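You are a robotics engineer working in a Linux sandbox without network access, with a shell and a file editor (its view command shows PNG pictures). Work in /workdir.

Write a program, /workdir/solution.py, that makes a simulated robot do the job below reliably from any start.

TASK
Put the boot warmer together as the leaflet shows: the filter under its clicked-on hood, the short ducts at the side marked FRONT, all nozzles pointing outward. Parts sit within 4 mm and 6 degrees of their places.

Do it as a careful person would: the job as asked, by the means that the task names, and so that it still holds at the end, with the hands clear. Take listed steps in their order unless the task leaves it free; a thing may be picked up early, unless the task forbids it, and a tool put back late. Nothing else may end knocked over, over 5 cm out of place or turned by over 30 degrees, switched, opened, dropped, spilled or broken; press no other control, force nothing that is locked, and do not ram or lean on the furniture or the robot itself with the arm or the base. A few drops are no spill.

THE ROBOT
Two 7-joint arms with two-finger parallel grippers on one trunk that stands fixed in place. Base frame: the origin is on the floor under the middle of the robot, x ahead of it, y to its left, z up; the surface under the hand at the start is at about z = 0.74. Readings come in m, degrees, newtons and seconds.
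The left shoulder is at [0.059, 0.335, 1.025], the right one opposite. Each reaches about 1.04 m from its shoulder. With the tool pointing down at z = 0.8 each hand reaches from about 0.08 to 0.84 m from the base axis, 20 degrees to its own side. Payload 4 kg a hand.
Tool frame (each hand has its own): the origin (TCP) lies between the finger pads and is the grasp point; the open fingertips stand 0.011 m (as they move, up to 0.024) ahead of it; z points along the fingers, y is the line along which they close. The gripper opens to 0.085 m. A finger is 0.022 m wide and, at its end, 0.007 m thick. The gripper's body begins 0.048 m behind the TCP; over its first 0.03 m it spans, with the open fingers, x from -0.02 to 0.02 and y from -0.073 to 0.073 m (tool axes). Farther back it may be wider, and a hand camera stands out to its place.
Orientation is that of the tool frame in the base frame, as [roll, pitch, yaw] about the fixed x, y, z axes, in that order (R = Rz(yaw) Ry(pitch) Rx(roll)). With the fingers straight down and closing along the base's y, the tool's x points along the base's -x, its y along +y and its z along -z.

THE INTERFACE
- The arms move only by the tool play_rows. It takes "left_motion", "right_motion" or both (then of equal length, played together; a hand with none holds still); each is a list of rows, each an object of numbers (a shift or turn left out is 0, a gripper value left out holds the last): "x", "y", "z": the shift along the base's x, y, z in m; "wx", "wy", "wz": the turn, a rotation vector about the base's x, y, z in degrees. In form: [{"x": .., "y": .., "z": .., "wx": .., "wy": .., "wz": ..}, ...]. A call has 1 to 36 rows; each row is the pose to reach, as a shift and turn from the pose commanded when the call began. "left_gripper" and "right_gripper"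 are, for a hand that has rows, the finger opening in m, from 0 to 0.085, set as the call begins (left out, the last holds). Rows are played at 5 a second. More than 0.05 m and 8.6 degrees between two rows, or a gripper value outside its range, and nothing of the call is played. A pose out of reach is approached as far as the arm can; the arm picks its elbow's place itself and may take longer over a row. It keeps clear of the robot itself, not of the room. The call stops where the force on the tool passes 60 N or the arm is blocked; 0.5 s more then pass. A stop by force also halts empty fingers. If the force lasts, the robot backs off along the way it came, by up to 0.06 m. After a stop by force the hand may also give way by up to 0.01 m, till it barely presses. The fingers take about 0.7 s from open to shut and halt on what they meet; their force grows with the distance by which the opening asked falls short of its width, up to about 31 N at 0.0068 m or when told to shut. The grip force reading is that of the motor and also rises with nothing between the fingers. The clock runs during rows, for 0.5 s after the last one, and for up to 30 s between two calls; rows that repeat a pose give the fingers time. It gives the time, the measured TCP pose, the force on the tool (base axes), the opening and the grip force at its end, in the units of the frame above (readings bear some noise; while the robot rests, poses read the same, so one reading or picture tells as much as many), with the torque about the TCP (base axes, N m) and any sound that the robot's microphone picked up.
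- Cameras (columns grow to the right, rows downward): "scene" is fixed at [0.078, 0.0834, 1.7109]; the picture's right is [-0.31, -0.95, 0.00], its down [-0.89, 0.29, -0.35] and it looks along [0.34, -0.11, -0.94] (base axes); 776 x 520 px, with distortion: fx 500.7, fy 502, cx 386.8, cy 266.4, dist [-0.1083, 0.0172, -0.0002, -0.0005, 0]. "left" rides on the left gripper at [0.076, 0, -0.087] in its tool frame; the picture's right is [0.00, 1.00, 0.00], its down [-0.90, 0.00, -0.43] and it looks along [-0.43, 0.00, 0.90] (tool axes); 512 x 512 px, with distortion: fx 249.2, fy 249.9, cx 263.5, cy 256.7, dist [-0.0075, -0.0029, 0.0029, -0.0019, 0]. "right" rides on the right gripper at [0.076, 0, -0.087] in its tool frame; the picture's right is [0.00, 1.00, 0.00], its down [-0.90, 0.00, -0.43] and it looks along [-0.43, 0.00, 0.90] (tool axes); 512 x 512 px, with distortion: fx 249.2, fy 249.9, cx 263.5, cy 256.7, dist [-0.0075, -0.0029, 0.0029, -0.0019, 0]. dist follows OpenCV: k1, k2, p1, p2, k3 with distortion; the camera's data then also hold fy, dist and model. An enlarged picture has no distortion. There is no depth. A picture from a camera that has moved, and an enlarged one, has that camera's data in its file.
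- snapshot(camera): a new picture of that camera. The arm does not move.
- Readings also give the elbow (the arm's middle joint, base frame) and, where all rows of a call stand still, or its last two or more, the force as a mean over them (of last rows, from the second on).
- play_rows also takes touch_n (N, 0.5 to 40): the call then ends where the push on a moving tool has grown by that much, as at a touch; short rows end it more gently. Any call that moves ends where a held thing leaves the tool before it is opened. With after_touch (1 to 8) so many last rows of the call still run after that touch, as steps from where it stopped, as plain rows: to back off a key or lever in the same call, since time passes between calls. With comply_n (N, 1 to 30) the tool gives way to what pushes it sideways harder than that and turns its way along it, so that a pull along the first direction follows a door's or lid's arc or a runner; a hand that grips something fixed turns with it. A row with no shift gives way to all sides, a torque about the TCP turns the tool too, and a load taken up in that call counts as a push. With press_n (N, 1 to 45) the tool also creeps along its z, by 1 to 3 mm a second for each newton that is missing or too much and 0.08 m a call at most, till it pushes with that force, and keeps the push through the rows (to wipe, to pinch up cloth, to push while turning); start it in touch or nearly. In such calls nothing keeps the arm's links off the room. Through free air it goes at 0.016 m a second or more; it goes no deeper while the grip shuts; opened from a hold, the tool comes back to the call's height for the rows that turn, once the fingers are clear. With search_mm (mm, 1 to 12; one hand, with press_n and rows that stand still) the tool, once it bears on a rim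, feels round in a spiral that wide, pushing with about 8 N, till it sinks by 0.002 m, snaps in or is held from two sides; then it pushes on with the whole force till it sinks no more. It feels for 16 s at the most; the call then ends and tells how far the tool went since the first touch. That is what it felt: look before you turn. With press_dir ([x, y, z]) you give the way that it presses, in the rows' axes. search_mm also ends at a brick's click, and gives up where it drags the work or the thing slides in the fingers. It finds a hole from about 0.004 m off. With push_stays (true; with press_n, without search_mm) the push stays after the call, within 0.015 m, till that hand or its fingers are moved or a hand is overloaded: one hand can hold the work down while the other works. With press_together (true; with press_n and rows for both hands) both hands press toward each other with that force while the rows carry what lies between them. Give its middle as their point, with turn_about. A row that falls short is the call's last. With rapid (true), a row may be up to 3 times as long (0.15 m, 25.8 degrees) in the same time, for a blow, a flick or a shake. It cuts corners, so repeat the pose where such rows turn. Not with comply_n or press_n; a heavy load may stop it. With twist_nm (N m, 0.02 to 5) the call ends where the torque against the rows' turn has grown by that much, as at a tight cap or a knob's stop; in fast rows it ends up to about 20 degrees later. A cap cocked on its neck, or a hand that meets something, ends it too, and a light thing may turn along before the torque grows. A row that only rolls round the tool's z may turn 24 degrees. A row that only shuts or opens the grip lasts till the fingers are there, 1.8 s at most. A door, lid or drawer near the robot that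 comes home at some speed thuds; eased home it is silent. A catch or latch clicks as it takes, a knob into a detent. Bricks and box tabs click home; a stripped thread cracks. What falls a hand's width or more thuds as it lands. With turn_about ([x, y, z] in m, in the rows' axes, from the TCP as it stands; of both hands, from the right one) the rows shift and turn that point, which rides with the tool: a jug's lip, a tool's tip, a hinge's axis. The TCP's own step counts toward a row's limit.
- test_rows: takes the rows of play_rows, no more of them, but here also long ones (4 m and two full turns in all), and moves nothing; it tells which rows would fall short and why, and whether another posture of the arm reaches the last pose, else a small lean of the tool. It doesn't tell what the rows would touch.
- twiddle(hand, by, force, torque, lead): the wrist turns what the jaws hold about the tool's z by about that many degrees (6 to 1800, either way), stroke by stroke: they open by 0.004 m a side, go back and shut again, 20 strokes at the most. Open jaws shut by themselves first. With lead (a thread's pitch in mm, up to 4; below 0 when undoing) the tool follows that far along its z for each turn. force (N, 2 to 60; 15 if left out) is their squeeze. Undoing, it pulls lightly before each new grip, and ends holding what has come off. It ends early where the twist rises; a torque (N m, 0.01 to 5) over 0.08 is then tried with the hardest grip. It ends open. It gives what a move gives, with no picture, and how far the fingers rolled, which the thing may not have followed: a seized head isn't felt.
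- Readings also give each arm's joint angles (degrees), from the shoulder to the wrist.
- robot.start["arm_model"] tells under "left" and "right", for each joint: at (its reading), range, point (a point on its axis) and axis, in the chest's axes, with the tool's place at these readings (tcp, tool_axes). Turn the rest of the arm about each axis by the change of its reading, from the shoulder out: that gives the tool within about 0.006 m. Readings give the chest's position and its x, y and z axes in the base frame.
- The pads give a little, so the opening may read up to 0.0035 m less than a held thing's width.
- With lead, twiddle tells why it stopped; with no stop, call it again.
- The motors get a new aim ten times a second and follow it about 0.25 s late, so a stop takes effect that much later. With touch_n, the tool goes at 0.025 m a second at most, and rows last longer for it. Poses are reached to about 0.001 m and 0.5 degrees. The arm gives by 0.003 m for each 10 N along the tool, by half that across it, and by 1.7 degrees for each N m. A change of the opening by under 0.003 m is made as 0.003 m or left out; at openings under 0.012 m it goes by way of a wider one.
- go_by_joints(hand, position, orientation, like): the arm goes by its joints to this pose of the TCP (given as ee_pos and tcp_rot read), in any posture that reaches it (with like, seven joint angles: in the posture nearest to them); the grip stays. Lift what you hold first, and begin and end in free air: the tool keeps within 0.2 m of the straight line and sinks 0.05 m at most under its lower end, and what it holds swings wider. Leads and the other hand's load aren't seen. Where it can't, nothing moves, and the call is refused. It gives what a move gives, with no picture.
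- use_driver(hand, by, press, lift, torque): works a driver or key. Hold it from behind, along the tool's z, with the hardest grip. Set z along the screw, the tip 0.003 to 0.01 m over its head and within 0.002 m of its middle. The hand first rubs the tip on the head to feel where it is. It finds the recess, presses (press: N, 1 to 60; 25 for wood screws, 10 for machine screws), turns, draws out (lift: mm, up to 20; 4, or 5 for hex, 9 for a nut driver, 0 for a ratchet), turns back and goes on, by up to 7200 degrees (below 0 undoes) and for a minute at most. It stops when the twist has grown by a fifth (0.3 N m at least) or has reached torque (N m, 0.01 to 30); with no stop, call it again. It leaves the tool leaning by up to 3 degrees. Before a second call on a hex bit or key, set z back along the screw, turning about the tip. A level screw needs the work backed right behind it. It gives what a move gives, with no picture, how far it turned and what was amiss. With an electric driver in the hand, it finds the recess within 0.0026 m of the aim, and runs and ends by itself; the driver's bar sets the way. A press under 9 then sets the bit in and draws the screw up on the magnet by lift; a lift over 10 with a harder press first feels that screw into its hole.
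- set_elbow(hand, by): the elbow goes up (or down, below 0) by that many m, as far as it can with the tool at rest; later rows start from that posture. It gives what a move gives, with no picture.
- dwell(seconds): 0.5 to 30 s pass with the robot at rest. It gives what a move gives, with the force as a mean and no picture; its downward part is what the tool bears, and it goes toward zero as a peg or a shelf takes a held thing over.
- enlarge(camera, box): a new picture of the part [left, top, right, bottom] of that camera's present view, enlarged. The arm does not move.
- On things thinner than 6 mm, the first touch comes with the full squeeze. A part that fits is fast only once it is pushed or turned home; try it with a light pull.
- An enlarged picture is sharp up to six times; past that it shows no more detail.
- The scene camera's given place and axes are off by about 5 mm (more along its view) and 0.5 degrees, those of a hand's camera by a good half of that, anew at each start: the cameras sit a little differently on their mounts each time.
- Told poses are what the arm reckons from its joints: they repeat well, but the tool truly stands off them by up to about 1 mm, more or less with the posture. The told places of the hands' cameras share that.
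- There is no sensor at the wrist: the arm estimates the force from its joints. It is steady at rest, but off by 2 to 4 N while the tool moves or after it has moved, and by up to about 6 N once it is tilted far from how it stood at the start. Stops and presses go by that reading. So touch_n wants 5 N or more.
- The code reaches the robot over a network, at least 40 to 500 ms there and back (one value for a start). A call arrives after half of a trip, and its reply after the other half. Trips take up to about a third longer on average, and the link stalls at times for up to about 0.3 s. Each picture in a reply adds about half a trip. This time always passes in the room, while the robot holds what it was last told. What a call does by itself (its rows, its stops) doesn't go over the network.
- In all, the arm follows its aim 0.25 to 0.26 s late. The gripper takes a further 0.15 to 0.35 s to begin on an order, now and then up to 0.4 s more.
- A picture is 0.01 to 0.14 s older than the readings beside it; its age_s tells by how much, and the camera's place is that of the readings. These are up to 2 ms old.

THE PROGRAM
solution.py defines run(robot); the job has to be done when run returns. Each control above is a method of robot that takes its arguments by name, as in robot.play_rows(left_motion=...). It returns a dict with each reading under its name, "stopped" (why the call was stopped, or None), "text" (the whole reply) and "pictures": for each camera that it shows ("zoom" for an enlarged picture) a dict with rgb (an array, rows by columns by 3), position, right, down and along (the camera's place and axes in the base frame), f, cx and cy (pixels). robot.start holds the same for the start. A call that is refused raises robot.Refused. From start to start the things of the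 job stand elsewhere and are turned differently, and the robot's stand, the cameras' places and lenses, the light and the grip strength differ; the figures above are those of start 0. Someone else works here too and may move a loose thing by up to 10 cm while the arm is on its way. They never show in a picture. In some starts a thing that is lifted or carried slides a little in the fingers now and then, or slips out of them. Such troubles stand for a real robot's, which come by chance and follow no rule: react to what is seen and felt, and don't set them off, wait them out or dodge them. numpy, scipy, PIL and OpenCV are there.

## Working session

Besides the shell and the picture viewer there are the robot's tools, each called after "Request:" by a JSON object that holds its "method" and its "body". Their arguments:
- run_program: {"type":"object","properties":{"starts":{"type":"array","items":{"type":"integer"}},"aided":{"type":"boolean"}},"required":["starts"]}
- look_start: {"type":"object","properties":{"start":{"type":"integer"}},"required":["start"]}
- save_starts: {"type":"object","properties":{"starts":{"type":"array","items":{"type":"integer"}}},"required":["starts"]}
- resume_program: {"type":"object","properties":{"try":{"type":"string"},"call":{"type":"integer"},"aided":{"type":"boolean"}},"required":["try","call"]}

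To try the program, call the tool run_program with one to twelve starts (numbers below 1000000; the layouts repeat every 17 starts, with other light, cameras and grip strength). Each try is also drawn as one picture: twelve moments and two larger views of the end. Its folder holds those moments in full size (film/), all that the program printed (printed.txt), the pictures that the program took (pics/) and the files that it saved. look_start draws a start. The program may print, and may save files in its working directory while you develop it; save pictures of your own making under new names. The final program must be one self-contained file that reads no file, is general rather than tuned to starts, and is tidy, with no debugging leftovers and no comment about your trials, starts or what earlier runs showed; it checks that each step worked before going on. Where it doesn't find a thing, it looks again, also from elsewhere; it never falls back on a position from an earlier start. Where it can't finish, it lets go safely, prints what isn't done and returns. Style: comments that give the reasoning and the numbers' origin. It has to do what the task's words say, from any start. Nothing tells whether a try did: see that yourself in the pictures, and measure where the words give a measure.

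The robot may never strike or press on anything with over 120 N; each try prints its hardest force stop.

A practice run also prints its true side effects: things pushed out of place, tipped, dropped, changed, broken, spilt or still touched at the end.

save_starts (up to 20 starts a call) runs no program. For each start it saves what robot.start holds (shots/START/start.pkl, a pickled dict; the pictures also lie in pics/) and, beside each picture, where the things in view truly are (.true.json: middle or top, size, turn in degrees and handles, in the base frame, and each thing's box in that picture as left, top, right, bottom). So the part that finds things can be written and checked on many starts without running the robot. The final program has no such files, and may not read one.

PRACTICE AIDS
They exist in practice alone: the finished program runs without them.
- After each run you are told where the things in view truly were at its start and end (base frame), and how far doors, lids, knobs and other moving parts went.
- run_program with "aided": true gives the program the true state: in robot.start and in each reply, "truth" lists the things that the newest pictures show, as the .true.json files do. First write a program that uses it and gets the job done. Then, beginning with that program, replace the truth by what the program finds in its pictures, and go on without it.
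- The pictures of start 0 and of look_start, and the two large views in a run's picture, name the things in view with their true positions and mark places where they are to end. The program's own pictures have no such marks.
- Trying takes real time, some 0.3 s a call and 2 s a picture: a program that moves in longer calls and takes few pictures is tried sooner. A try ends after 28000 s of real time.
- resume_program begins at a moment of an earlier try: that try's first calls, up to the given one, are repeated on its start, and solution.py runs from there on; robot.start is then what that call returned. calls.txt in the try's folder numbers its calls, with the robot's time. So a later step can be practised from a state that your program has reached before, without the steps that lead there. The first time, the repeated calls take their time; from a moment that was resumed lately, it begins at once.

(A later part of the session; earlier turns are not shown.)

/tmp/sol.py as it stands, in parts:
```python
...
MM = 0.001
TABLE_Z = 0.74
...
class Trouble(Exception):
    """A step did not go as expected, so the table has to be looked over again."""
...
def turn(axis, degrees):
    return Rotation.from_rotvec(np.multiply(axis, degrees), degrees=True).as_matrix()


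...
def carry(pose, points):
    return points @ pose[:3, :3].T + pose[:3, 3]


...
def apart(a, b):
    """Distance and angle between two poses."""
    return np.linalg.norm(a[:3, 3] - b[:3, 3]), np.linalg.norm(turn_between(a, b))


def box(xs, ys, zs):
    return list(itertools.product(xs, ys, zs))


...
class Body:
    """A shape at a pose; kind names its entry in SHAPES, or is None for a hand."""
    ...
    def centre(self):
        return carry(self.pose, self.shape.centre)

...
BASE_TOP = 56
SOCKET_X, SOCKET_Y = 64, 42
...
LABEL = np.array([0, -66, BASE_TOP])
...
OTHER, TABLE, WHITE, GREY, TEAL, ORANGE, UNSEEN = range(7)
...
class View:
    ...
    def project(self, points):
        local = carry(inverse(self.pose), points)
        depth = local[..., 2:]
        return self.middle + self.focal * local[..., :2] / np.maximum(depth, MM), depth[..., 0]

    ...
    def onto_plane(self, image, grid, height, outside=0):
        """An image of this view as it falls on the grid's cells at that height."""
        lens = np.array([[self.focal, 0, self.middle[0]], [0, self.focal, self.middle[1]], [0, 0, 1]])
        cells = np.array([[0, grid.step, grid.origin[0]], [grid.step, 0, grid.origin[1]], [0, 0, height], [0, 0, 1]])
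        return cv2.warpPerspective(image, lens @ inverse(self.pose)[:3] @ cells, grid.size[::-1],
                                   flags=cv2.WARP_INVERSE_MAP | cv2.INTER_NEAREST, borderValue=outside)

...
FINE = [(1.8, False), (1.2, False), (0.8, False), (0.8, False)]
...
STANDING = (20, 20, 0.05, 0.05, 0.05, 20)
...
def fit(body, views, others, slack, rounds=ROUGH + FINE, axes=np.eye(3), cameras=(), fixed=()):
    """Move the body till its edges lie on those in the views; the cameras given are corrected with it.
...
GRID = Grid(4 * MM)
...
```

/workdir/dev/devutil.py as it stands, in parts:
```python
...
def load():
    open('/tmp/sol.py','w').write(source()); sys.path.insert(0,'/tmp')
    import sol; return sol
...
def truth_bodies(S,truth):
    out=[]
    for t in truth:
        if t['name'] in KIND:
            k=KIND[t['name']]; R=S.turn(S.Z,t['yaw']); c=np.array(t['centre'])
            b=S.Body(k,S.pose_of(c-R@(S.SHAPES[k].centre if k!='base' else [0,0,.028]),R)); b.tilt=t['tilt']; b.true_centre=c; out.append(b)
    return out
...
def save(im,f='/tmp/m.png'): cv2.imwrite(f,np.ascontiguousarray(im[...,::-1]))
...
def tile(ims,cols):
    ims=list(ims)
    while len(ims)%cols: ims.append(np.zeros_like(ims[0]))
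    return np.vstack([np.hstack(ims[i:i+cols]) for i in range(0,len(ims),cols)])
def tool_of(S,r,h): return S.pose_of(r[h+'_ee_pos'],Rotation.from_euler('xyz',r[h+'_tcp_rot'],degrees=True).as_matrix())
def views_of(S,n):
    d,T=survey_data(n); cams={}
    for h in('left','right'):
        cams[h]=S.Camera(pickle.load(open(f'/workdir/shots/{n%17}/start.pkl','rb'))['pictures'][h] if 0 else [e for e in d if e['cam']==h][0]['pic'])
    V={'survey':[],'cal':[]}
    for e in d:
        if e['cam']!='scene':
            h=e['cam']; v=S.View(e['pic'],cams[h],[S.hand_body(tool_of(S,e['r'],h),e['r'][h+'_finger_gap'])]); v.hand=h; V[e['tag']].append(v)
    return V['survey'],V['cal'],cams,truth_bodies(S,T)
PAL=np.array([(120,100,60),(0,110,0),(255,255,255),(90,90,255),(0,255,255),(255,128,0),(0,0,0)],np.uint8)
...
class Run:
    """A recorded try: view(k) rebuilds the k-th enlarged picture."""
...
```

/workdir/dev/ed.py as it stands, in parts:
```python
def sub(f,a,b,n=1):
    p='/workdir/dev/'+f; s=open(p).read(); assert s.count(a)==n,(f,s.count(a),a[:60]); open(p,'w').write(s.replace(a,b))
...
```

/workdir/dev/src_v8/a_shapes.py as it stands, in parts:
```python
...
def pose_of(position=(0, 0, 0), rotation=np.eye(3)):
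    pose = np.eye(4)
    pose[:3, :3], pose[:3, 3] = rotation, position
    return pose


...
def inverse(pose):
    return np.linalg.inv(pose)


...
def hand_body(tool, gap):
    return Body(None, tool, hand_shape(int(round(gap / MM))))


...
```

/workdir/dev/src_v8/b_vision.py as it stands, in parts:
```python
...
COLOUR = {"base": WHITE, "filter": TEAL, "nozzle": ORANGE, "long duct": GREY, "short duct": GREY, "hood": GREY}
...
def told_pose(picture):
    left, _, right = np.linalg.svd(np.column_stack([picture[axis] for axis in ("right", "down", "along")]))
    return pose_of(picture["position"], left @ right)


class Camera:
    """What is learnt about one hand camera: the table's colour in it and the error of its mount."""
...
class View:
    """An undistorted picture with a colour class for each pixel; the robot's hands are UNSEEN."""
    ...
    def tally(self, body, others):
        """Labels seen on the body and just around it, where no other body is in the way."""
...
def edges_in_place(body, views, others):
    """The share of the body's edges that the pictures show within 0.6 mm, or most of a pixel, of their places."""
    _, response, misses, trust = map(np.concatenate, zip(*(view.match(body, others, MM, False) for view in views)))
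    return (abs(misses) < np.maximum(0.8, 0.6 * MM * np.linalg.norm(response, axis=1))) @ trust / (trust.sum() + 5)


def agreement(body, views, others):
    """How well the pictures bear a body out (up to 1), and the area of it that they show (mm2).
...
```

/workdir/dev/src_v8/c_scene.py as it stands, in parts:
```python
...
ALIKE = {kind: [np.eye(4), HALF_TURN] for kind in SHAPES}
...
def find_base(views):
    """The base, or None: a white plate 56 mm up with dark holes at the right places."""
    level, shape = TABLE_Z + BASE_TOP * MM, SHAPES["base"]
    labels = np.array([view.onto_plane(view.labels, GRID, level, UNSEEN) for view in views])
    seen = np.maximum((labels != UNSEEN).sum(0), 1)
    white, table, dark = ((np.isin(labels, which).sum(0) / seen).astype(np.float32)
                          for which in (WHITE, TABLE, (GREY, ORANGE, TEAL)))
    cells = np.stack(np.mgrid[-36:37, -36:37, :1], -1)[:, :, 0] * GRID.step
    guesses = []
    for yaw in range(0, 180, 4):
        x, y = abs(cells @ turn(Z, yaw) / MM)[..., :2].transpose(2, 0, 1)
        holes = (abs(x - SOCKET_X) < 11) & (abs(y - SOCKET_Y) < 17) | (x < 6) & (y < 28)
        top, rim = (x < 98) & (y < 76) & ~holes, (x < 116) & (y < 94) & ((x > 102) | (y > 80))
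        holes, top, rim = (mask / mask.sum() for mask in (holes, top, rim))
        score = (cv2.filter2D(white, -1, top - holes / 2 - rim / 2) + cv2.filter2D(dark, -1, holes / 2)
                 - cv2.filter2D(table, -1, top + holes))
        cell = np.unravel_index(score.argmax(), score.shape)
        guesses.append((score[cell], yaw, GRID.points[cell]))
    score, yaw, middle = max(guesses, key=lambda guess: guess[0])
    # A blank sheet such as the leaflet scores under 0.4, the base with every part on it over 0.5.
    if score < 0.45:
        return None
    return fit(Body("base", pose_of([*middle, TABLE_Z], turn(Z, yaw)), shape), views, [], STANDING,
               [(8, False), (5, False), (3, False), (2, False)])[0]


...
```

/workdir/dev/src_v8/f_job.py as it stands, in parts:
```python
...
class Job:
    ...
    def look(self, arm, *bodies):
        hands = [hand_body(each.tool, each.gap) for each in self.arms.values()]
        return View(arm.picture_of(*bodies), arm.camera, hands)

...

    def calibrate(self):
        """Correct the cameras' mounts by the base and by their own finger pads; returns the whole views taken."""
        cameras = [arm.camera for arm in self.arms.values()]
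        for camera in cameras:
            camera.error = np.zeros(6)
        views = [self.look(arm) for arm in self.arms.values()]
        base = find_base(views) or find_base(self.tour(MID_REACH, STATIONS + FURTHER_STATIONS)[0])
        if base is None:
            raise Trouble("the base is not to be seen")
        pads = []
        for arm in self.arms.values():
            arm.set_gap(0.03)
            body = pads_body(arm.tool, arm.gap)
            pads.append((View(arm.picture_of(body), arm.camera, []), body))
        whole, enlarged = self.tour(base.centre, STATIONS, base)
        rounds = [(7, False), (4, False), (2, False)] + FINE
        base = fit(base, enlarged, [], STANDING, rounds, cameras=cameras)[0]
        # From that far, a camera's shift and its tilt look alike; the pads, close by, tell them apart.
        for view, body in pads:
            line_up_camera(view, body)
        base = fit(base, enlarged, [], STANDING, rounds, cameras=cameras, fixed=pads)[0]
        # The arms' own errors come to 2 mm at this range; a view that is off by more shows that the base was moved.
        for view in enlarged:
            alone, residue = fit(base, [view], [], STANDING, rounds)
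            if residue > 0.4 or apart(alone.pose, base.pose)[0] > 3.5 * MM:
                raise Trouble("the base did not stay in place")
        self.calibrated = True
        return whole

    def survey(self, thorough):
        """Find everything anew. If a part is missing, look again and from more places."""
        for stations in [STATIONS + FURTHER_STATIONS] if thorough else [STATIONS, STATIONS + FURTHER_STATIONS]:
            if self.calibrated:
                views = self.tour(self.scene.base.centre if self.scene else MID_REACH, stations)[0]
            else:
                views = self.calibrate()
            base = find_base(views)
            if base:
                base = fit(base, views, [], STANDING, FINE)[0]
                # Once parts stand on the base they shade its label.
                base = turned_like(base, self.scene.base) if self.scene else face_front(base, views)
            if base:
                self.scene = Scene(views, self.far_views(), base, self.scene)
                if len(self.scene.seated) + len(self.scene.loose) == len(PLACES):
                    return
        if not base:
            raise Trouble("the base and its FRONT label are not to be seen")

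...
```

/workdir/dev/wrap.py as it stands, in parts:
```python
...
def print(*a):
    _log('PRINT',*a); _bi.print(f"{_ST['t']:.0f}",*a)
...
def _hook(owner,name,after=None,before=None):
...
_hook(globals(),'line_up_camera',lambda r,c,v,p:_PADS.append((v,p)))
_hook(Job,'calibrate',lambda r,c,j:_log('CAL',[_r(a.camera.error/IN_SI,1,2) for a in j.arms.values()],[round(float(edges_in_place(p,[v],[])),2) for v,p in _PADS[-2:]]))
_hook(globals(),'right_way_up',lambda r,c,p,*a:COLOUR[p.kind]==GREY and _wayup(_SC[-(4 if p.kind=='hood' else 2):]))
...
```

View /tmp/m.png

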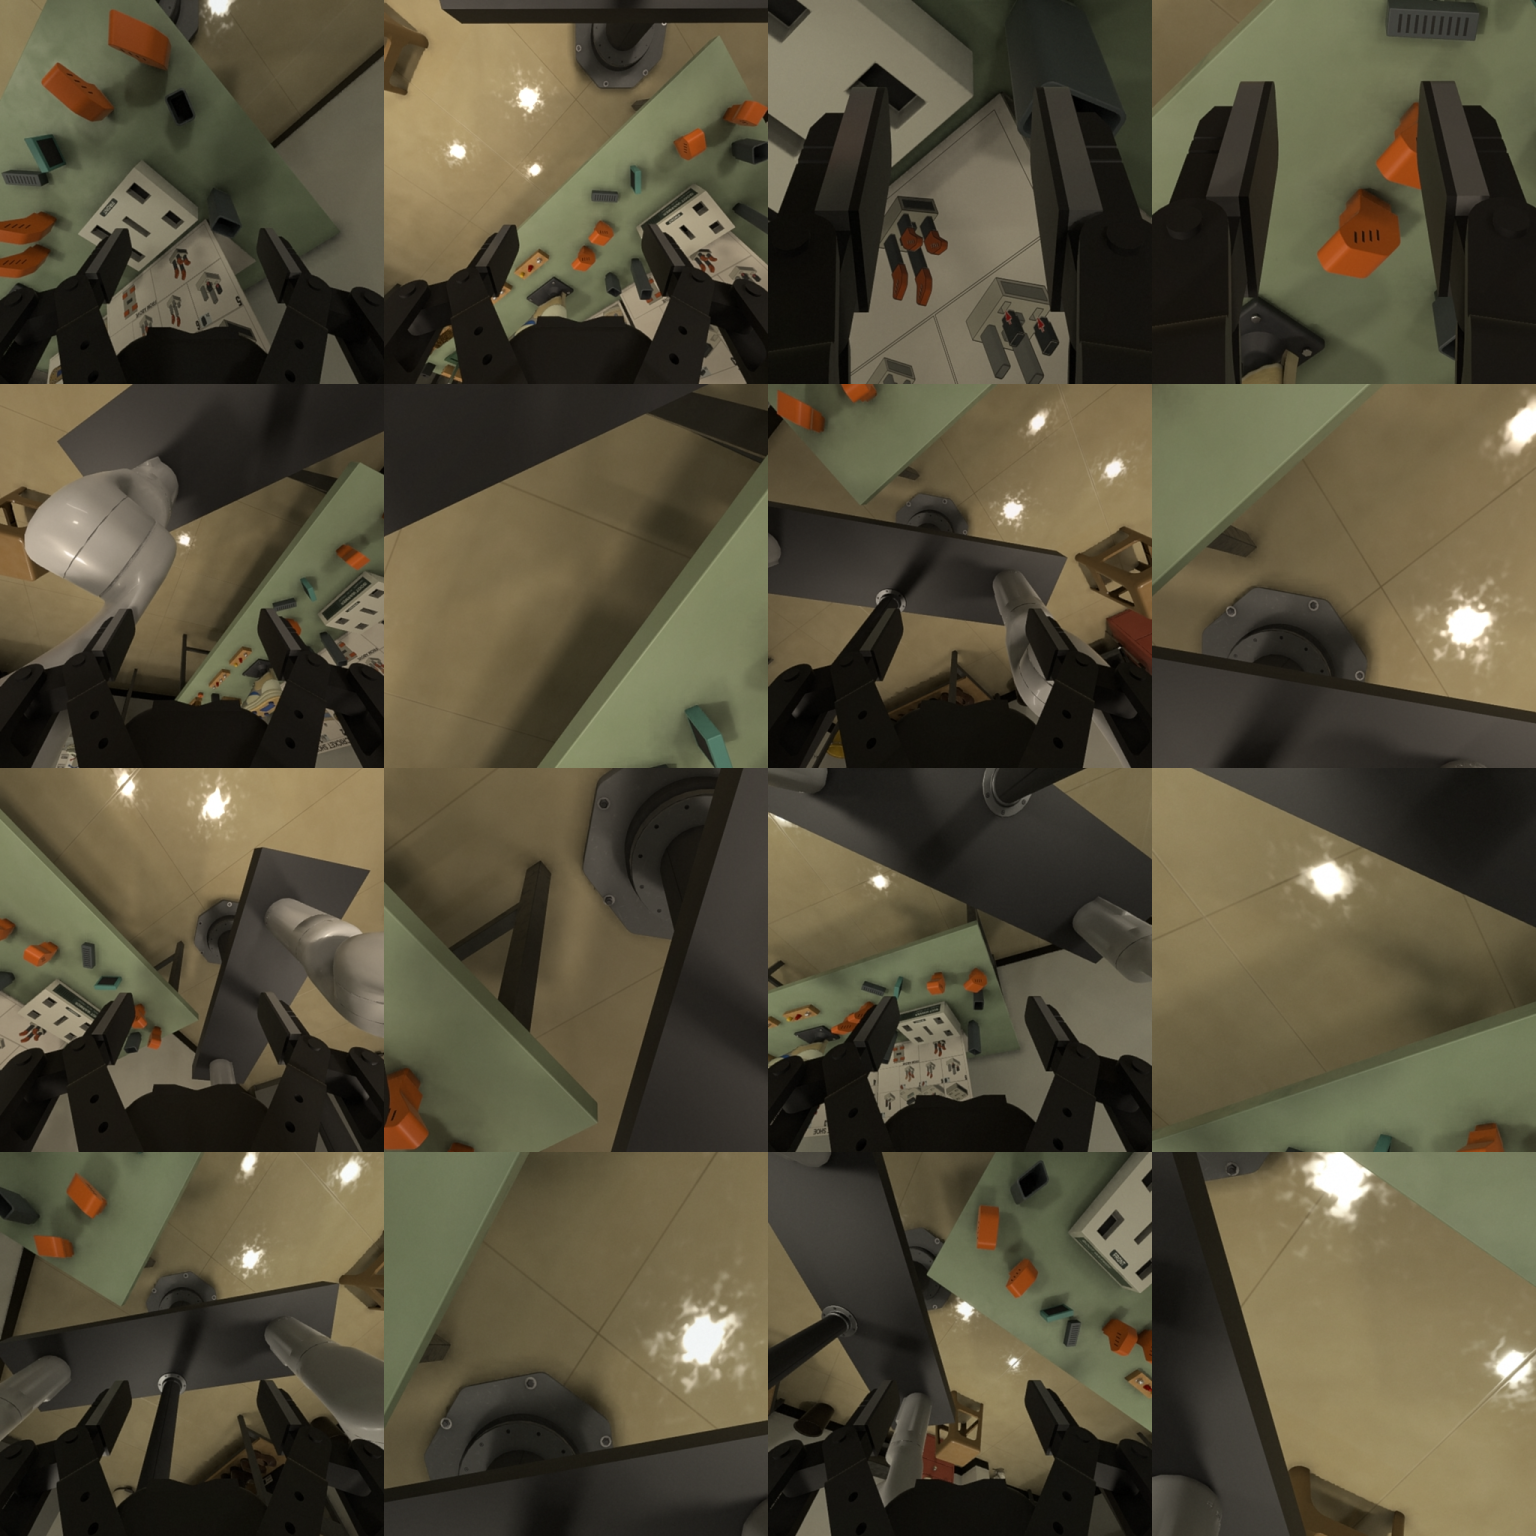

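```bash
cd /workdir/dev; cat > t55.py <<'EOF'
# label views of an unaided run from its pics
from devutil import *
import json
S=load(); d='/workdir/runs/'+sys.argv[1]
F=sorted(glob.glob(d+'/pics/*_zoom.png'),key=lambda f:int(os.path.basename(f).split('_')[0]))
def pic(f):
    p=json.load(open(f[:-3]+'json')); p['rgb']=cv2.imread(f)[...,::-1].copy(); return p
cams=[S.Camera(pic(F[0])),S.Camera(pic(F[1]))]
mount=S.pose_of([.076,0,-.087],np.column_stack([[0,1,0],[-.9026,0,-.4305],[-.4305,0,.9026]]))
def view(i):
    p=pic(F[i]); c=cams[int(abs(p['f']-pic(F[1])['f'])+abs(p['cx']-pic(F[1])['cx'])<abs(p['f']-pic(F[0])['f'])+abs(p['cx']-pic(F[0])['cx']))]
    return S.View(p,c,[S.hand_body(S.told_pose(p)@S.inverse(mount),.085)])
if __name__=='__main__':
    print([c.table for c in cams])
    V=[view(int(i)) for i in sys.argv[2:]]
    save(tile([v.rgb.astype(np.uint8) for v in V]+[PAL[v.labels] for v in V],len(V)))
    print([(i,os.path.basename(f)[:3],np.round(pic(f)['position'],2).tolist()) for i,f in enumerate(F[:60]) if pic(f)['f']<270])
EOF
python3 t55.py 026_start3405 2 3 8
```

```text
[array([-0.05344105, -0.28043962,  4.376959  ], dtype=float32), array([-0.03210831, -0.295022  ,  4.602921  ], dtype=float32)]
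[(0, '001', [0.42, 0.21, 1.1]), (1, '002', [0.34, -0.2, 1.19]), (2, '003', [0.42, 0.21, 1.1]), (3, '004', [0.34, -0.2, 1.19]), (6, '020', [0.03, -0.22, 1.18]), (8, '026', [0.27, -0.16, 1.2]), (10, '031', [0.3, -0.42, 1.19]), (12, '040', [0.03, -0.05, 1.18]), (14, '046', [0.27, -0.13, 1.2]), (16, '051', [0.3, 0.13, 1.19]), (18, '053', [0.3, 0.13, 1.19]), (19, '054', [0.48, -0.6, 1.2]), (22, '065', [-0.11, 0.28, 1.18]), (24, '070', [0.13, 0.19, 1.2]), (26, '075', [0.16, 0.45, 1.19]), (28, '084', [-0.0, -0.01, 1.18]), (30, '089', [0.13, 0.16, 1.2]), (32, '094', [0.16, -0.1, 1.19]), (34, '096', [0.48, 0.6, 1.2]), (35, '097', [0.16, -0.1, 1.19]), (38, '110', [-0.01, 0.48, 1.18]), (40, '115', [0.23, 0.39, 1.2]), (42, '119', [0.26, 0.65, 1.19]), (44, '128', [-0.01, 0.27, 1.18]), (46, '132', [0.22, 0.28, 1.2]), (48, '137', [0.26, 0.1, 1.19]), (50, '139', [0.48, 0.6, 1.2]), (51, '140', [0.26, 0.1, 1.19]), (54, '150', [0.02, 0.06, 1.18]), (56, '154', [0.02, 0.06, 1.18]), (58, '159', [0.16, -0.23, 1.19])]
```

View /tmp/m.png

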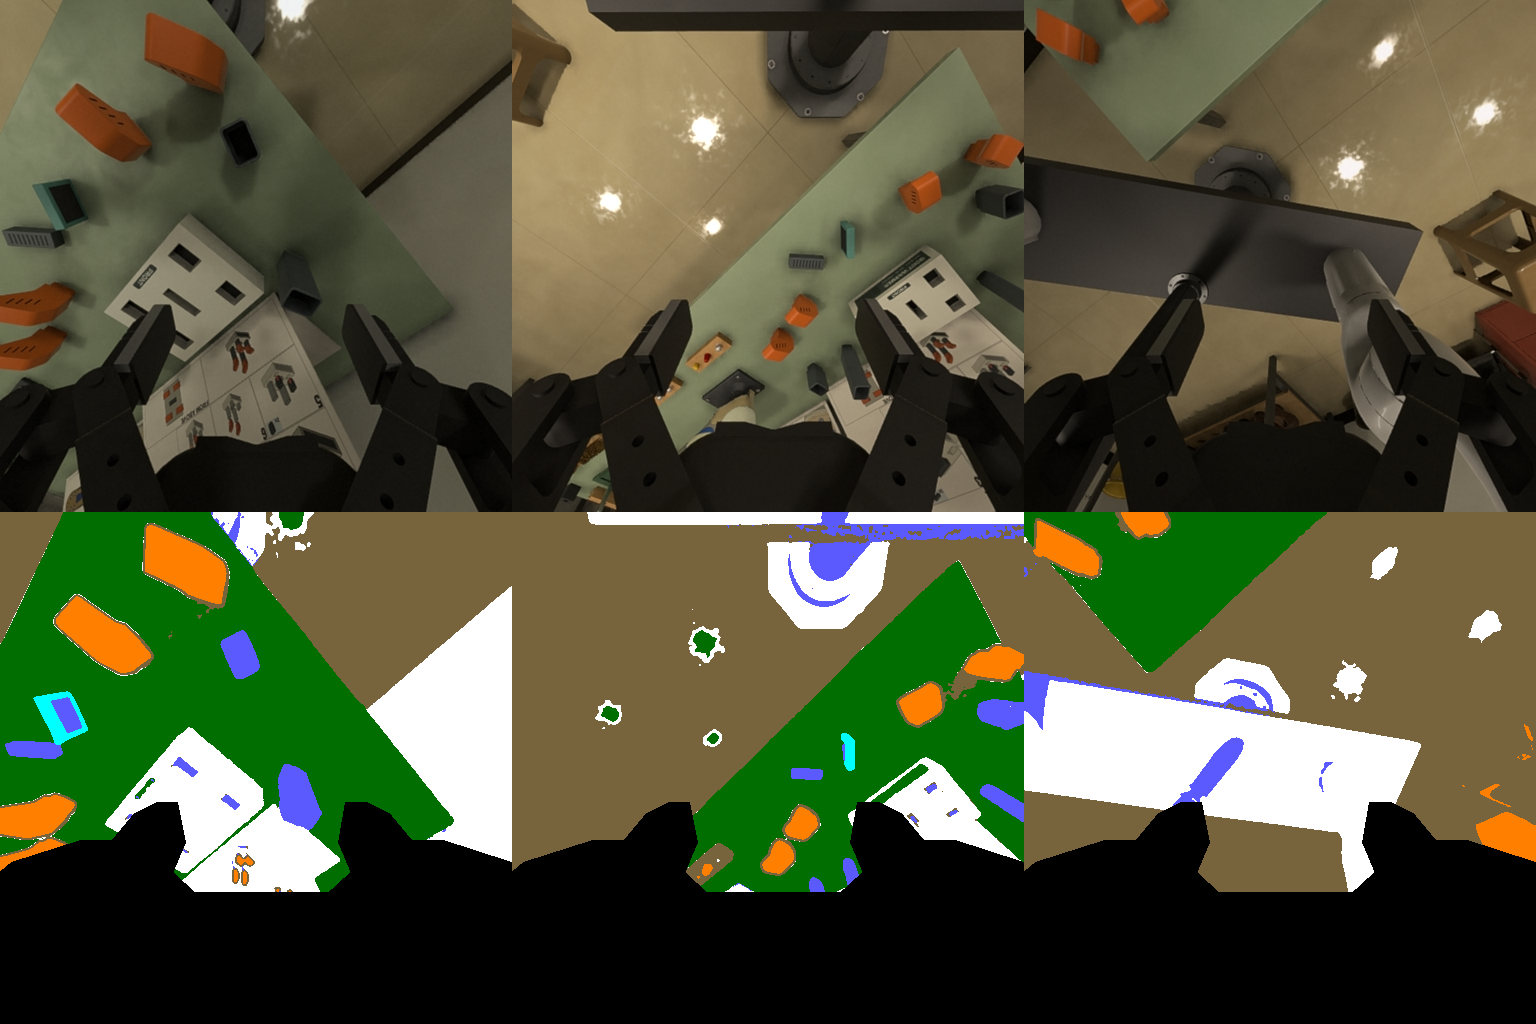

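Request:
{"method": "save_starts", "body": {"starts": [5000,5001,5002,5003,5004,5005,5006,5007,5008,5009,5010,5011,5012,5013,5014,5015,5016,5020,5037,5054]}}

```text
shots/5000: start.pkl, pics/000_scene.true.json, pics/000_right.true.json, pics/000_left.true.json
shots/5001: start.pkl, pics/000_scene.true.json, pics/000_right.true.json, pics/000_left.true.json
shots/5002: start.pkl, pics/000_scene.true.json, pics/000_right.true.json, pics/000_left.true.json
shots/5003: start.pkl, pics/000_scene.true.json, pics/000_right.true.json, pics/000_left.true.json
shots/5004: start.pkl, pics/000_scene.true.json, pics/000_right.true.json, pics/000_left.true.json
shots/5005: start.pkl, pics/000_scene.true.json, pics/000_right.true.json, pics/000_left.true.json
shots/5006: start.pkl, pics/000_scene.true.json, pics/000_right.true.json, pics/000_left.true.json
shots/5007: start.pkl, pics/000_scene.true.json, pics/000_right.true.json, pics/000_left.true.json
shots/5008: start.pkl, pics/000_scene.true.json, pics/000_right.true.json, pics/000_left.true.json
shots/5009: start.pkl, pics/000_scene.true.json, pics/000_right.true.json, pics/000_left.true.json
shots/5010: start.pkl, pics/000_scene.true.json, pics/000_right.true.json, pics/000_left.true.json
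shots/5011: start.pkl, pics/000_scene.true.json, pics/000_right.true.json, pics/000_left.true.json
shots/5012: start.pkl, pics/000_scene.true.json, pics/000_right.true.json, pics/000_left.true.json
shots/5013: start.pkl, pics/000_scene.true.json, pics/000_right.true.json, pics/000_left.true.json
shots/5014: start.pkl, pics/000_scene.true.json, pics/000_right.true.json, pics/000_left.true.json
shots/5015: start.pkl, pics/000_scene.true.json, pics/000_right.true.json, pics/000_left.true.json
shots/5016: start.pkl, pics/000_scene.true.json, pics/000_right.true.json, pics/000_left.true.json
shots/5020: start.pkl, pics/000_scene.true.json, pics/000_right.true.json, pics/000_left.true.json
shots/5037: start.pkl, pics/000_scene.true.json, pics/000_right.true.json, pics/000_left.true.json
shots/5054: start.pkl, pics/000_scene.true.json, pics/000_right.true.json, pics/000_left.true.json
```

```bash
cd /workdir; ls shots | tr '\n' ' '; ls shots/5000 shots/5000/pics; head -c 700 shots/5000/pics/*left.true.json; df -h /workdir | tail -1
```

```text
0 1 10 11 12 13 14 15 16 2 3 4 5 5000 5001 5002 5003 5004 5005 5006 5007 5008 5009 5010 5011 5012 5013 5014 5015 5016 5020 5037 5054 6 7 8 9 shots/5000:
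pics
start.pkl

shots/5000/pics:
000_left.json
000_left.png
000_left.true.json
000_right.json
000_right.png
000_right.true.json
000_scene.json
000_scene.png
000_scene.true.json
{"time_s": 0.0, "things": [{"name": "boot warmer base", "centre": [0.528, 0.06, 0.768], "size": [0.2, 0.156, 0.056], "yaw": -99.0, "tilt": 0, "foot_top_z": [0.74, 0.796], "box": [16, 173, 190, 303]}, {"name": "long air duct", "centre": [0.617, 0.21, 0.8], "size": [0.033, 0.045, 0.121], "yaw": -116.0, "tilt": 0, "foot_top_z": [0.74, 0.861], "box": [194, 272, 235, 346]}, {"name": "orange nozzle", "centre": [0.532, 0.23, 0.784], "size": [0.033, 0.068, 0.088], "yaw": -99.0, "tilt": 0, "foot_top_z": [0.74, 0.828], "box": [213, 231, 242, 271]}, {"name": "long air duct", "centre": [0.628, -0.099, 0.8], "size": [0.033, 0.045, 0.121], "yaw": -110.0, "tilt": 0, "foot_top_z": [0.74, 0.861], "box": [-7,/dev/vda        252G  5.3G   76G   7% /
```

Request:
{"method": "save_starts", "body": {"starts": [6000,6001,6002,6003,6004,6005,6006,6007,6008,6009,6010,6011,6012,6013,6014,6015,6016,6017,6018,6019]}}

```text
shots/6000: start.pkl, pics/000_scene.true.json, pics/000_right.true.json, pics/000_left.true.json
shots/6001: start.pkl, pics/000_scene.true.json, pics/000_right.true.json, pics/000_left.true.json
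shots/6002: start.pkl, pics/000_scene.true.json, pics/000_right.true.json, pics/000_left.true.json
shots/6003: start.pkl, pics/000_scene.true.json, pics/000_right.true.json, pics/000_left.true.json
shots/6004: start.pkl, pics/000_scene.true.json, pics/000_right.true.json, pics/000_left.true.json
shots/6005: start.pkl, pics/000_scene.true.json, pics/000_right.true.json, pics/000_left.true.json
shots/6006: start.pkl, pics/000_scene.true.json, pics/000_right.true.json, pics/000_left.true.json
shots/6007: start.pkl, pics/000_scene.true.json, pics/000_right.true.json, pics/000_left.true.json
shots/6008: start.pkl, pics/000_scene.true.json, pics/000_right.true.json, pics/000_left.true.json
shots/6009: start.pkl, pics/000_scene.true.json, pics/000_right.true.json, pics/000_left.true.json
shots/6010: start.pkl, pics/000_scene.true.json, pics/000_right.true.json, pics/000_left.true.json
shots/6011: start.pkl, pics/000_scene.true.json, pics/000_right.true.json, pics/000_left.true.json
shots/6012: start.pkl, pics/000_scene.true.json, pics/000_right.true.json, pics/000_left.true.json
shots/6013: start.pkl, pics/000_scene.true.json, pics/000_right.true.json, pics/000_left.true.json
shots/6014: start.pkl, pics/000_scene.true.json, pics/000_right.true.json, pics/000_left.true.json
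shots/6015: start.pkl, pics/000_scene.true.json, pics/000_right.true.json, pics/000_left.true.json
shots/6016: start.pkl, pics/000_scene.true.json, pics/000_right.true.json, pics/000_left.true.json
shots/6017: start.pkl, pics/000_scene.true.json, pics/000_right.true.json, pics/000_left.true.json
shots/6018: start.pkl, pics/000_scene.true.json, pics/000_right.true.json, pics/000_left.true.json
shots/6019: start.pkl, pics/000_scene.true.json, pics/000_right.true.json, pics/000_left.true.json
```

Request:
{"method": "save_starts", "body": {"starts": [6020,6021,6022,6023,6024,6025,6026,6027,6028,6029,6030,6031,6032,6033,6034,6035,6036,6037,6038,6039]}}

```text
shots/6020: start.pkl, pics/000_scene.true.json, pics/000_right.true.json, pics/000_left.true.json
shots/6021: start.pkl, pics/000_scene.true.json, pics/000_right.true.json, pics/000_left.true.json
shots/6022: start.pkl, pics/000_scene.true.json, pics/000_right.true.json, pics/000_left.true.json
shots/6023: start.pkl, pics/000_scene.true.json, pics/000_right.true.json, pics/000_left.true.json
shots/6024: start.pkl, pics/000_scene.true.json, pics/000_right.true.json, pics/000_left.true.json
shots/6025: start.pkl, pics/000_scene.true.json, pics/000_right.true.json, pics/000_left.true.json
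shots/6026: start.pkl, pics/000_scene.true.json, pics/000_right.true.json, pics/000_left.true.json
shots/6027: start.pkl, pics/000_scene.true.json, pics/000_right.true.json, pics/000_left.true.json
shots/6028: start.pkl, pics/000_scene.true.json, pics/000_right.true.json, pics/000_left.true.json
shots/6029: start.pkl, pics/000_scene.true.json, pics/000_right.true.json, pics/000_left.true.json
shots/6030: start.pkl, pics/000_scene.true.json, pics/000_right.true.json, pics/000_left.true.json
shots/6031: start.pkl, pics/000_scene.true.json, pics/000_right.true.json, pics/000_left.true.json
shots/6032: start.pkl, pics/000_scene.true.json, pics/000_right.true.json, pics/000_left.true.json
shots/6033: start.pkl, pics/000_scene.true.json, pics/000_right.true.json, pics/000_left.true.json
shots/6034: start.pkl, pics/000_scene.true.json, pics/000_right.true.json, pics/000_left.true.json
shots/6035: start.pkl, pics/000_scene.true.json, pics/000_right.true.json, pics/000_left.true.json
shots/6036: start.pkl, pics/000_scene.true.json, pics/000_right.true.json, pics/000_left.true.json
shots/6037: start.pkl, pics/000_scene.true.json, pics/000_right.true.json, pics/000_left.true.json
shots/6038: start.pkl, pics/000_scene.true.json, pics/000_right.true.json, pics/000_left.true.json
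shots/6039: start.pkl, pics/000_scene.true.json, pics/000_right.true.json, pics/000_left.true.json
```

Request:
{"method": "save_starts", "body": {"starts": [6040,6041,6042,6043,6044,6045,6046,6047,6048,6049,6050,6051,6052,6053,6054,6055,6056,6057,6058,6059]}}

```text
shots/6040: start.pkl, pics/000_scene.true.json, pics/000_right.true.json, pics/000_left.true.json
shots/6041: start.pkl, pics/000_scene.true.json, pics/000_right.true.json, pics/000_left.true.json
shots/6042: start.pkl, pics/000_scene.true.json, pics/000_right.true.json, pics/000_left.true.json
shots/6043: start.pkl, pics/000_scene.true.json, pics/000_right.true.json, pics/000_left.true.json
shots/6044: start.pkl, pics/000_scene.true.json, pics/000_right.true.json, pics/000_left.true.json
shots/6045: start.pkl, pics/000_scene.true.json, pics/000_right.true.json, pics/000_left.true.json
shots/6046: start.pkl, pics/000_scene.true.json, pics/000_right.true.json, pics/000_left.true.json
shots/6047: start.pkl, pics/000_scene.true.json, pics/000_right.true.json, pics/000_left.true.json
shots/6048: start.pkl, pics/000_scene.true.json, pics/000_right.true.json, pics/000_left.true.json
shots/6049: start.pkl, pics/000_scene.true.json, pics/000_right.true.json, pics/000_left.true.json
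shots/6050: start.pkl, pics/000_scene.true.json, pics/000_right.true.json, pics/000_left.true.json
shots/6051: start.pkl, pics/000_scene.true.json, pics/000_right.true.json, pics/000_left.true.json
shots/6052: start.pkl, pics/000_scene.true.json, pics/000_right.true.json, pics/000_left.true.json
shots/6053: start.pkl, pics/000_scene.true.json, pics/000_right.true.json, pics/000_left.true.json
shots/6054: start.pkl, pics/000_scene.true.json, pics/000_right.true.json, pics/000_left.true.json
shots/6055: start.pkl, pics/000_scene.true.json, pics/000_right.true.json, pics/000_left.true.json
shots/6056: start.pkl, pics/000_scene.true.json, pics/000_right.true.json, pics/000_left.true.json
shots/6057: start.pkl, pics/000_scene.true.json, pics/000_right.true.json, pics/000_left.true.json
shots/6058: start.pkl, pics/000_scene.true.json, pics/000_right.true.json, pics/000_left.true.json
shots/6059: start.pkl, pics/000_scene.true.json, pics/000_right.true.json, pics/000_left.true.json
```

Request:
{"method": "save_starts", "body": {"starts": [6060,6061,6062,6063,6064,6065,6066,6067,6068,6069,6070,6071,6072,6073,6074,6075,6076,6077,6078,3405]}}

```text
shots/6060: start.pkl, pics/000_scene.true.json, pics/000_right.true.json, pics/000_left.true.json
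shots/6061: start.pkl, pics/000_scene.true.json, pics/000_right.true.json, pics/000_left.true.json
shots/6062: start.pkl, pics/000_scene.true.json, pics/000_right.true.json, pics/000_left.true.json
shots/6063: start.pkl, pics/000_scene.true.json, pics/000_right.true.json, pics/000_left.true.json
shots/6064: start.pkl, pics/000_scene.true.json, pics/000_right.true.json, pics/000_left.true.json
shots/6065: start.pkl, pics/000_scene.true.json, pics/000_right.true.json, pics/000_left.true.json
shots/6066: start.pkl, pics/000_scene.true.json, pics/000_right.true.json, pics/000_left.true.json
shots/6067: start.pkl, pics/000_scene.true.json, pics/000_right.true.json, pics/000_left.true.json
shots/6068: start.pkl, pics/000_scene.true.json, pics/000_right.true.json, pics/000_left.true.json
shots/6069: start.pkl, pics/000_scene.true.json, pics/000_right.true.json, pics/000_left.true.json
shots/6070: start.pkl, pics/000_scene.true.json, pics/000_right.true.json, pics/000_left.true.json
shots/6071: start.pkl, pics/000_scene.true.json, pics/000_right.true.json, pics/000_left.true.json
shots/6072: start.pkl, pics/000_scene.true.json, pics/000_right.true.json, pics/000_left.true.json
shots/6073: start.pkl, pics/000_scene.true.json, pics/000_right.true.json, pics/000_left.true.json
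shots/6074: start.pkl, pics/000_scene.true.json, pics/000_right.true.json, pics/000_left.true.json
shots/6075: start.pkl, pics/000_scene.true.json, pics/000_right.true.json, pics/000_left.true.json
shots/6076: start.pkl, pics/000_scene.true.json, pics/000_right.true.json, pics/000_left.true.json
shots/6077: start.pkl, pics/000_scene.true.json, pics/000_right.true.json, pics/000_left.true.json
shots/6078: start.pkl, pics/000_scene.true.json, pics/000_right.true.json, pics/000_left.true.json
shots/3405: start.pkl, pics/000_scene.true.json, pics/000_right.true.json, pics/000_left.true.json
```

```bash
cd /workdir/dev; cat > t56.py <<'EOF'
# first base search and colour classes on saved starts
from devutil import *
import json
S=load()
def start_views(n):
    st=pickle.load(open(f'/workdir/shots/{n}/start.pkl','rb')); V=[]
    hands=[S.hand_body(tool_of(S,st,h),.085) for h in S.SIDE]
    for h in S.SIDE:
        p=dict(st['pictures'][h]); K=np.array([[p['f'],0,p['cx']],[0,p.get('fy',p['f']),p['cy']],[0,0,1]]); K2=K.copy(); K2[1,1]=p['f']
        p['rgb']=cv2.undistort(np.array(p['rgb']),K,np.array(p.get('dist',[0]*5),float),None,K2)
        V.append(S.View(p,S.Camera(p),hands))
    T={}
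    for c in('scene','left','right'):
        for t in json.load(open(f'/workdir/shots/{n}/pics/000_{c}.true.json'))['things']: T[t['name'],tuple(np.round(t['centre'],2))]=t
    return V,truth_bodies(S,T.values())
def one(n):
    V,B=start_views(n); tb=[b for b in B if b.kind=='base'][0]
    b=S.find_base(V)
    err=None if b is None else round(np.linalg.norm((b.centre-tb.centre)[:2])*1e3)
    pur={}
    for v in V:
        acc={}
        for x in B:
            on=v.tally(x,[o for o in B if o is not x])[0]; c=S.COLOUR[x.kind]; a=acc.setdefault(c,np.zeros(6)); a+=on
        for c,a in acc.items():
            if a.sum()>1000: pur[c]=min(pur.get(c,1),round((a[c]+(a[S.GREY] if c in(S.TEAL,S.WHITE) else 0))/a.sum(),2))
    return n,n%17,err,None if b is None else (round(float(S.agreement(b,V,[])[0]),2),round(float(S.edges_in_place(b,V,[])),2)),[float(pur.get(c,-1)) for c in(S.WHITE,S.GREY,S.TEAL,S.ORANGE)],np.round(V[0].camera.table,2).tolist()
if __name__=='__main__':
    from multiprocessing import Pool
    R=Pool(2).map(one,sorted(int(d) for d in os.listdir('/workdir/shots')))
    print(len(R),'none',sum(r[2] is None for r in R),'wrong',sum((r[2] or 0)>15 for r in R))
    for r in R:
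        if r[2] is None or r[2]>15 or min(abs(np.array(r[4])))<.72: print(r[:5],np.round(r[5],2))
    print(sorted(r[3] for r in R if r[2] is not None and r[2]<=15)[:6])
    print(np.median([r[4] for r in R],0))
EOF
OMP_NUM_THREADS=1 python3 t56.py
```

```text
117 none 1 wrong 0
(0, 0, 4, (0.62, 0.32), [0.92, 0.89, 0.64, 0.88]) [-0.  -0.3  4.6]
(5020, 5, None, None, [0.88, 0.91, 0.77, 0.88]) [-0.08 -0.24  4.69]
(6009, 8, 3, (0.57, 0.48), [0.65, 0.91, 0.97, 0.95]) [-0.11 -0.25  4.65]
(6022, 4, 4, (0.66, 0.42), [0.96, 0.85, 0.67, 0.93]) [-0.08 -0.27  4.54]
[(0.46, 0.16), (0.48, 0.25), (0.51, 0.33), (0.52, 0.28), (0.53, 0.3), (0.54, 0.27)]
[0.93 0.88 0.9  0.92]
```

```bash
cd /workdir/dev; cat > t57.py <<'EOF'
import sys; sys.argv=['x','026_start3405']
from t56 import *
import t55
from sol import *
def maps(views):
    level = TABLE_Z + BASE_TOP * MM
    labels = np.array([view.onto_plane(view.labels, GRID, level, UNSEEN) for view in views])
    seen = np.maximum((labels != UNSEEN).sum(0), 1)
    white, table, dark = ((np.isin(labels, which).sum(0) / seen).astype(np.float32) for which in (WHITE, TABLE, (GREY, ORANGE, TEAL)))
    cells = np.stack(np.mgrid[-36:37, -36:37, :1], -1)[:, :, 0] * GRID.step
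    best=np.full(GRID.size,-9.)
    for yaw in range(0, 180, 4):
        x, y = abs(cells @ turn(Z, yaw) / MM)[..., :2].transpose(2, 0, 1)
        holes = (abs(x - SOCKET_X) < 11) & (abs(y - SOCKET_Y) < 17) | (x < 6) & (y < 28)
        top, rim = (x < 98) & (y < 76) & ~holes, (x < 116) & (y < 94) & ((x > 102) | (y > 80))
        holes, top, rim = (mask / mask.sum() for mask in (holes, top, rim))
        best=np.maximum(best,cv2.filter2D(white, -1, top - holes / 2 - rim / 2) + cv2.filter2D(dark, -1, holes / 2)- cv2.filter2D(table, -1, top + holes))
    return best,ndimage.uniform_filter(table,85,mode='constant')
def ev(V,c):
    s,a=maps(V); d=np.linalg.norm(GRID.points-c,axis=-1); t=np.where(d<.02,s,-9).argmax(); f=np.where(d>.06,s,-9).argmax(); g=np.where((d>.06)&(a>.2),s,-9).argmax()
    return np.round([s.flat[t],a.flat[t],s.flat[f],a.flat[f],s.flat[g]],2)
def two(n):
    V,B=start_views(n); return [n,*ev(V,[b for b in B if b.kind=='base'][0].centre[:2])]
from multiprocessing import Pool
np.set_printoptions(suppress=True)
R=np.array(Pool(2).map(two,sorted(int(d) for d in os.listdir('/workdir/shots'))))
print('lowest true',R[R[:,1].argsort()[:6]]); print('least amid',R[R[:,2].argsort()[:4]]); print('highest false',R[(-R[:,3]).argsort()[:8]]); print('highest false amid',R[(-R[:,5]).argsort()[:3]])
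W=[i for i,f in enumerate(t55.F[:170]) if json.load(open(f[:-3]+'json'))['f']<270]
for i in W:
    if i+1 in W and i>1: print(i,ev([t55.view(i),t55.view(i+1)],[.64,.091]))
EOF
OMP_NUM_THREADS=1 python3 t57.py
```

```text
lowest true [[5020.      0.44    0.43    0.37    0.21    0.37]
 [3405.      0.49    0.39    0.48    0.17    0.38]
 [6044.      0.53    0.48    0.35    0.1     0.24]
 [6057.      0.54    0.33    0.38    0.18    0.37]
 [6040.      0.55    0.39    0.34    0.08    0.3 ]
 [6072.      0.56    0.44    0.39    0.22    0.39]]
least amid [[6057.      0.54    0.33    0.38    0.18    0.37]
 [   6.      0.74    0.35    0.36    0.      0.29]
 [6046.      0.85    0.35    0.4     0.04    0.35]
 [5002.      0.79    0.35    0.36    0.      0.35]]
highest false [[5037.      0.63    0.41    0.51    0.14    0.37]
 [6051.      0.82    0.38    0.5     0.11    0.33]
 [3405.      0.49    0.39    0.48    0.17    0.38]
 [  14.      0.76    0.44    0.48    0.09    0.3 ]
 [6029.      0.62    0.38    0.48    0.16    0.29]
 [6041.      0.78    0.42    0.48    0.04    0.31]
 [6047.      0.72    0.46    0.47    0.13    0.28]
 [6004.      0.68    0.4     0.47    0.22    0.47]]
highest false amid [[6004.      0.68    0.4     0.47    0.22    0.47]
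 [5005.      0.6     0.41    0.45    0.21    0.45]
 [6054.      0.78    0.41    0.44    0.2     0.44]]
2 [0.46 0.39 0.44 0.13 0.35]
18 [0.33 0.27 0.57 0.06 0.22]
34 [0.1  0.23 0.42 0.07 0.22]
50 [0.19 0.17 0.49 0.07 0.21]
66 [0.02 0.22 0.57 0.01 0.1 ]
82 [0.01 0.1  0.56 0.02 0.08]
98 [0.25 0.26 0.55 0.12 0.32]
114 [0.29 0.27 0.48 0.06 0.22]
130 [0.02 0.18 0.56 0.01 0.07]
146 [0.81 0.46 0.54 0.03 0.31]
147 [1.1  0.51 0.5  0.03 0.28]
148 [0.98 0.51 0.52 0.02 0.33]
149 [0.79 0.46 0.28 0.23 0.28]
150 [0.62 0.31 0.66 0.06 0.29]
151 [0.48 0.32 0.5  0.06 0.35]
152 [0.58 0.42 0.56 0.06 0.26]
153 [0.77 0.44 0.55 0.   0.32]
154 [0.78 0.46 0.55 0.   0.23]
155 [0.5  0.43 0.46 0.22 0.46]
156 [0.52 0.27 0.36 0.13 0.25]
157 [0.06 0.24 0.44 0.01 0.39]
158 [0.41 0.35 0.49 0.06 0.29]
159 [0.41 0.35 0.54 0.09 0.3 ]
160 [0.   0.02 0.66 0.   0.34]
161 [0.51 0.27 0.66 0.   0.23]
```

```bash
cd /workdir/dev; cat > /tmp/e.py <<'EOF'
from ed import *
sub('src/c_scene.py','''    guesses = []
    for yaw in range(0, 180, 4):''','''    # The robot's own grey stand can pass for white too, but the base has 0.3 and more of table in 340 mm around it.
    amid_table = np.minimum(ndimage.uniform_filter(table, int(0.34 / GRID.step), mode="constant") / 0.3, 1)
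    guesses = []
    for yaw in range(0, 180, 4):''')
sub('src/c_scene.py','''                 - cv2.filter2D(table, -1, top + holes))
''','''                 - cv2.filter2D(table, -1, top + holes)) * amid_table
''')
sub('src/f_job.py','''    def calibrate(self):''','''    def calibrate(self, thorough):''')
sub('src/f_job.py','''        views = [self.look(arm) for arm in self.arms.values()]
        base = find_base(views) or find_base(''','''        base = None if thorough else find_base([self.look(arm) for arm in self.arms.values()])
        base = base or find_base(''')
sub('src/f_job.py','views = self.calibrate()','views = self.calibrate(thorough)')
sub('src/f_job.py','raise Trouble("the base did not stay in place")','raise Trouble("the views of the base do not agree")')
sub('wrap.py',"_hook(Job,'calibrate',lambda r,c,j:","_hook(Job,'calibrate',lambda r,c,j,t:")
EOF
PYTHONPATH=.:$PYTHONPATH python3 /tmp/e.py; OMP_NUM_THREADS=1 python3 t56.py | head -1; cat > t58.py <<'EOF'
# margins of the calibration check, the base search and the FRONT test in recorded tries
from devutil import *
S=load()
from sol import *
def contrasts(base,views):
    strip = np.array(box(np.linspace(-20, 20, 15), (-3, 0, 3), (0,))); out=[]
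    for way in ALIKE["base"]:
        ratios = []
        for view in views:
            spots = [view.project(carry(base.pose @ way, (LABEL + shift * Y + strip) * MM))[0] for shift in (0, 13)]
            pixels = np.array(spots, np.float32)
            labels = cv2.remap(view.labels, pixels, None, cv2.INTER_NEAREST, borderValue=UNSEEN)
            light = np.median(cv2.remap(view.rgb[..., 1], pixels, None, cv2.INTER_LINEAR), axis=1)
            if (labels != UNSEEN).all() and (labels[1] == WHITE).mean() > 0.8: ratios.append(light[0] / light[1])
        out+=[len(ratios),np.median(ratios)]
    return out
def one(name):
    R=Run(S,name); k=min(k for k,i in R.info.items() if i['bodies']); i=R.info[k]; base=Body(*i['bodies'][0])
    if k!=21: return name,None
    err={R.info[j]['side']:R.info[j]['error'] for j in (19,20)}
    V=[R.view(j) for j in range(7,19)]
    for v in V: v.camera.error=err[v.side]
    rounds = [(7, False), (4, False), (2, False)] + FINE; r=[]
    for v in V[1::2]:
        a,res=fit(base,[v],[],STANDING,rounds); r.append((res,apart(a.pose,base.pose)[0]*1e3))
    return name,[*np.max(r,0),*contrasts(base,V[::2])]
from multiprocessing import Pool
np.set_printoptions(suppress=True,precision=2)
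N=[os.path.basename(d) for g in sys.argv[1:] for d in sorted(glob.glob('/workdir/runs/'+g))]
R=Pool(2).map(one,N); print([n for n,r in R if r is None]); A=np.array([r for n,r in R if r]); print(len(A),'min',A.min(0),'median',np.median(A,0),'max',A.max(0)); print(np.sort(A[:,0])[-6:],np.sort(A[:,1])[-6:])
EOF
OMP_NUM_THREADS=1 python3 t58.py '018_*' '019_*' '020_*' '021_*' '025_*'; python3 build.py
```

```text
117 none 1 wrong 0
[]
47 min [0.11 0.2  6.   0.55 6.   0.98] median [0.19 0.4  6.   0.6  6.   0.99] max [0.31 1.94 6.   0.64 6.   1.01]
[0.23 0.25 0.25 0.27 0.28 0.31] [1.33 1.36 1.43 1.5  1.69 1.94]
1990 lines
```

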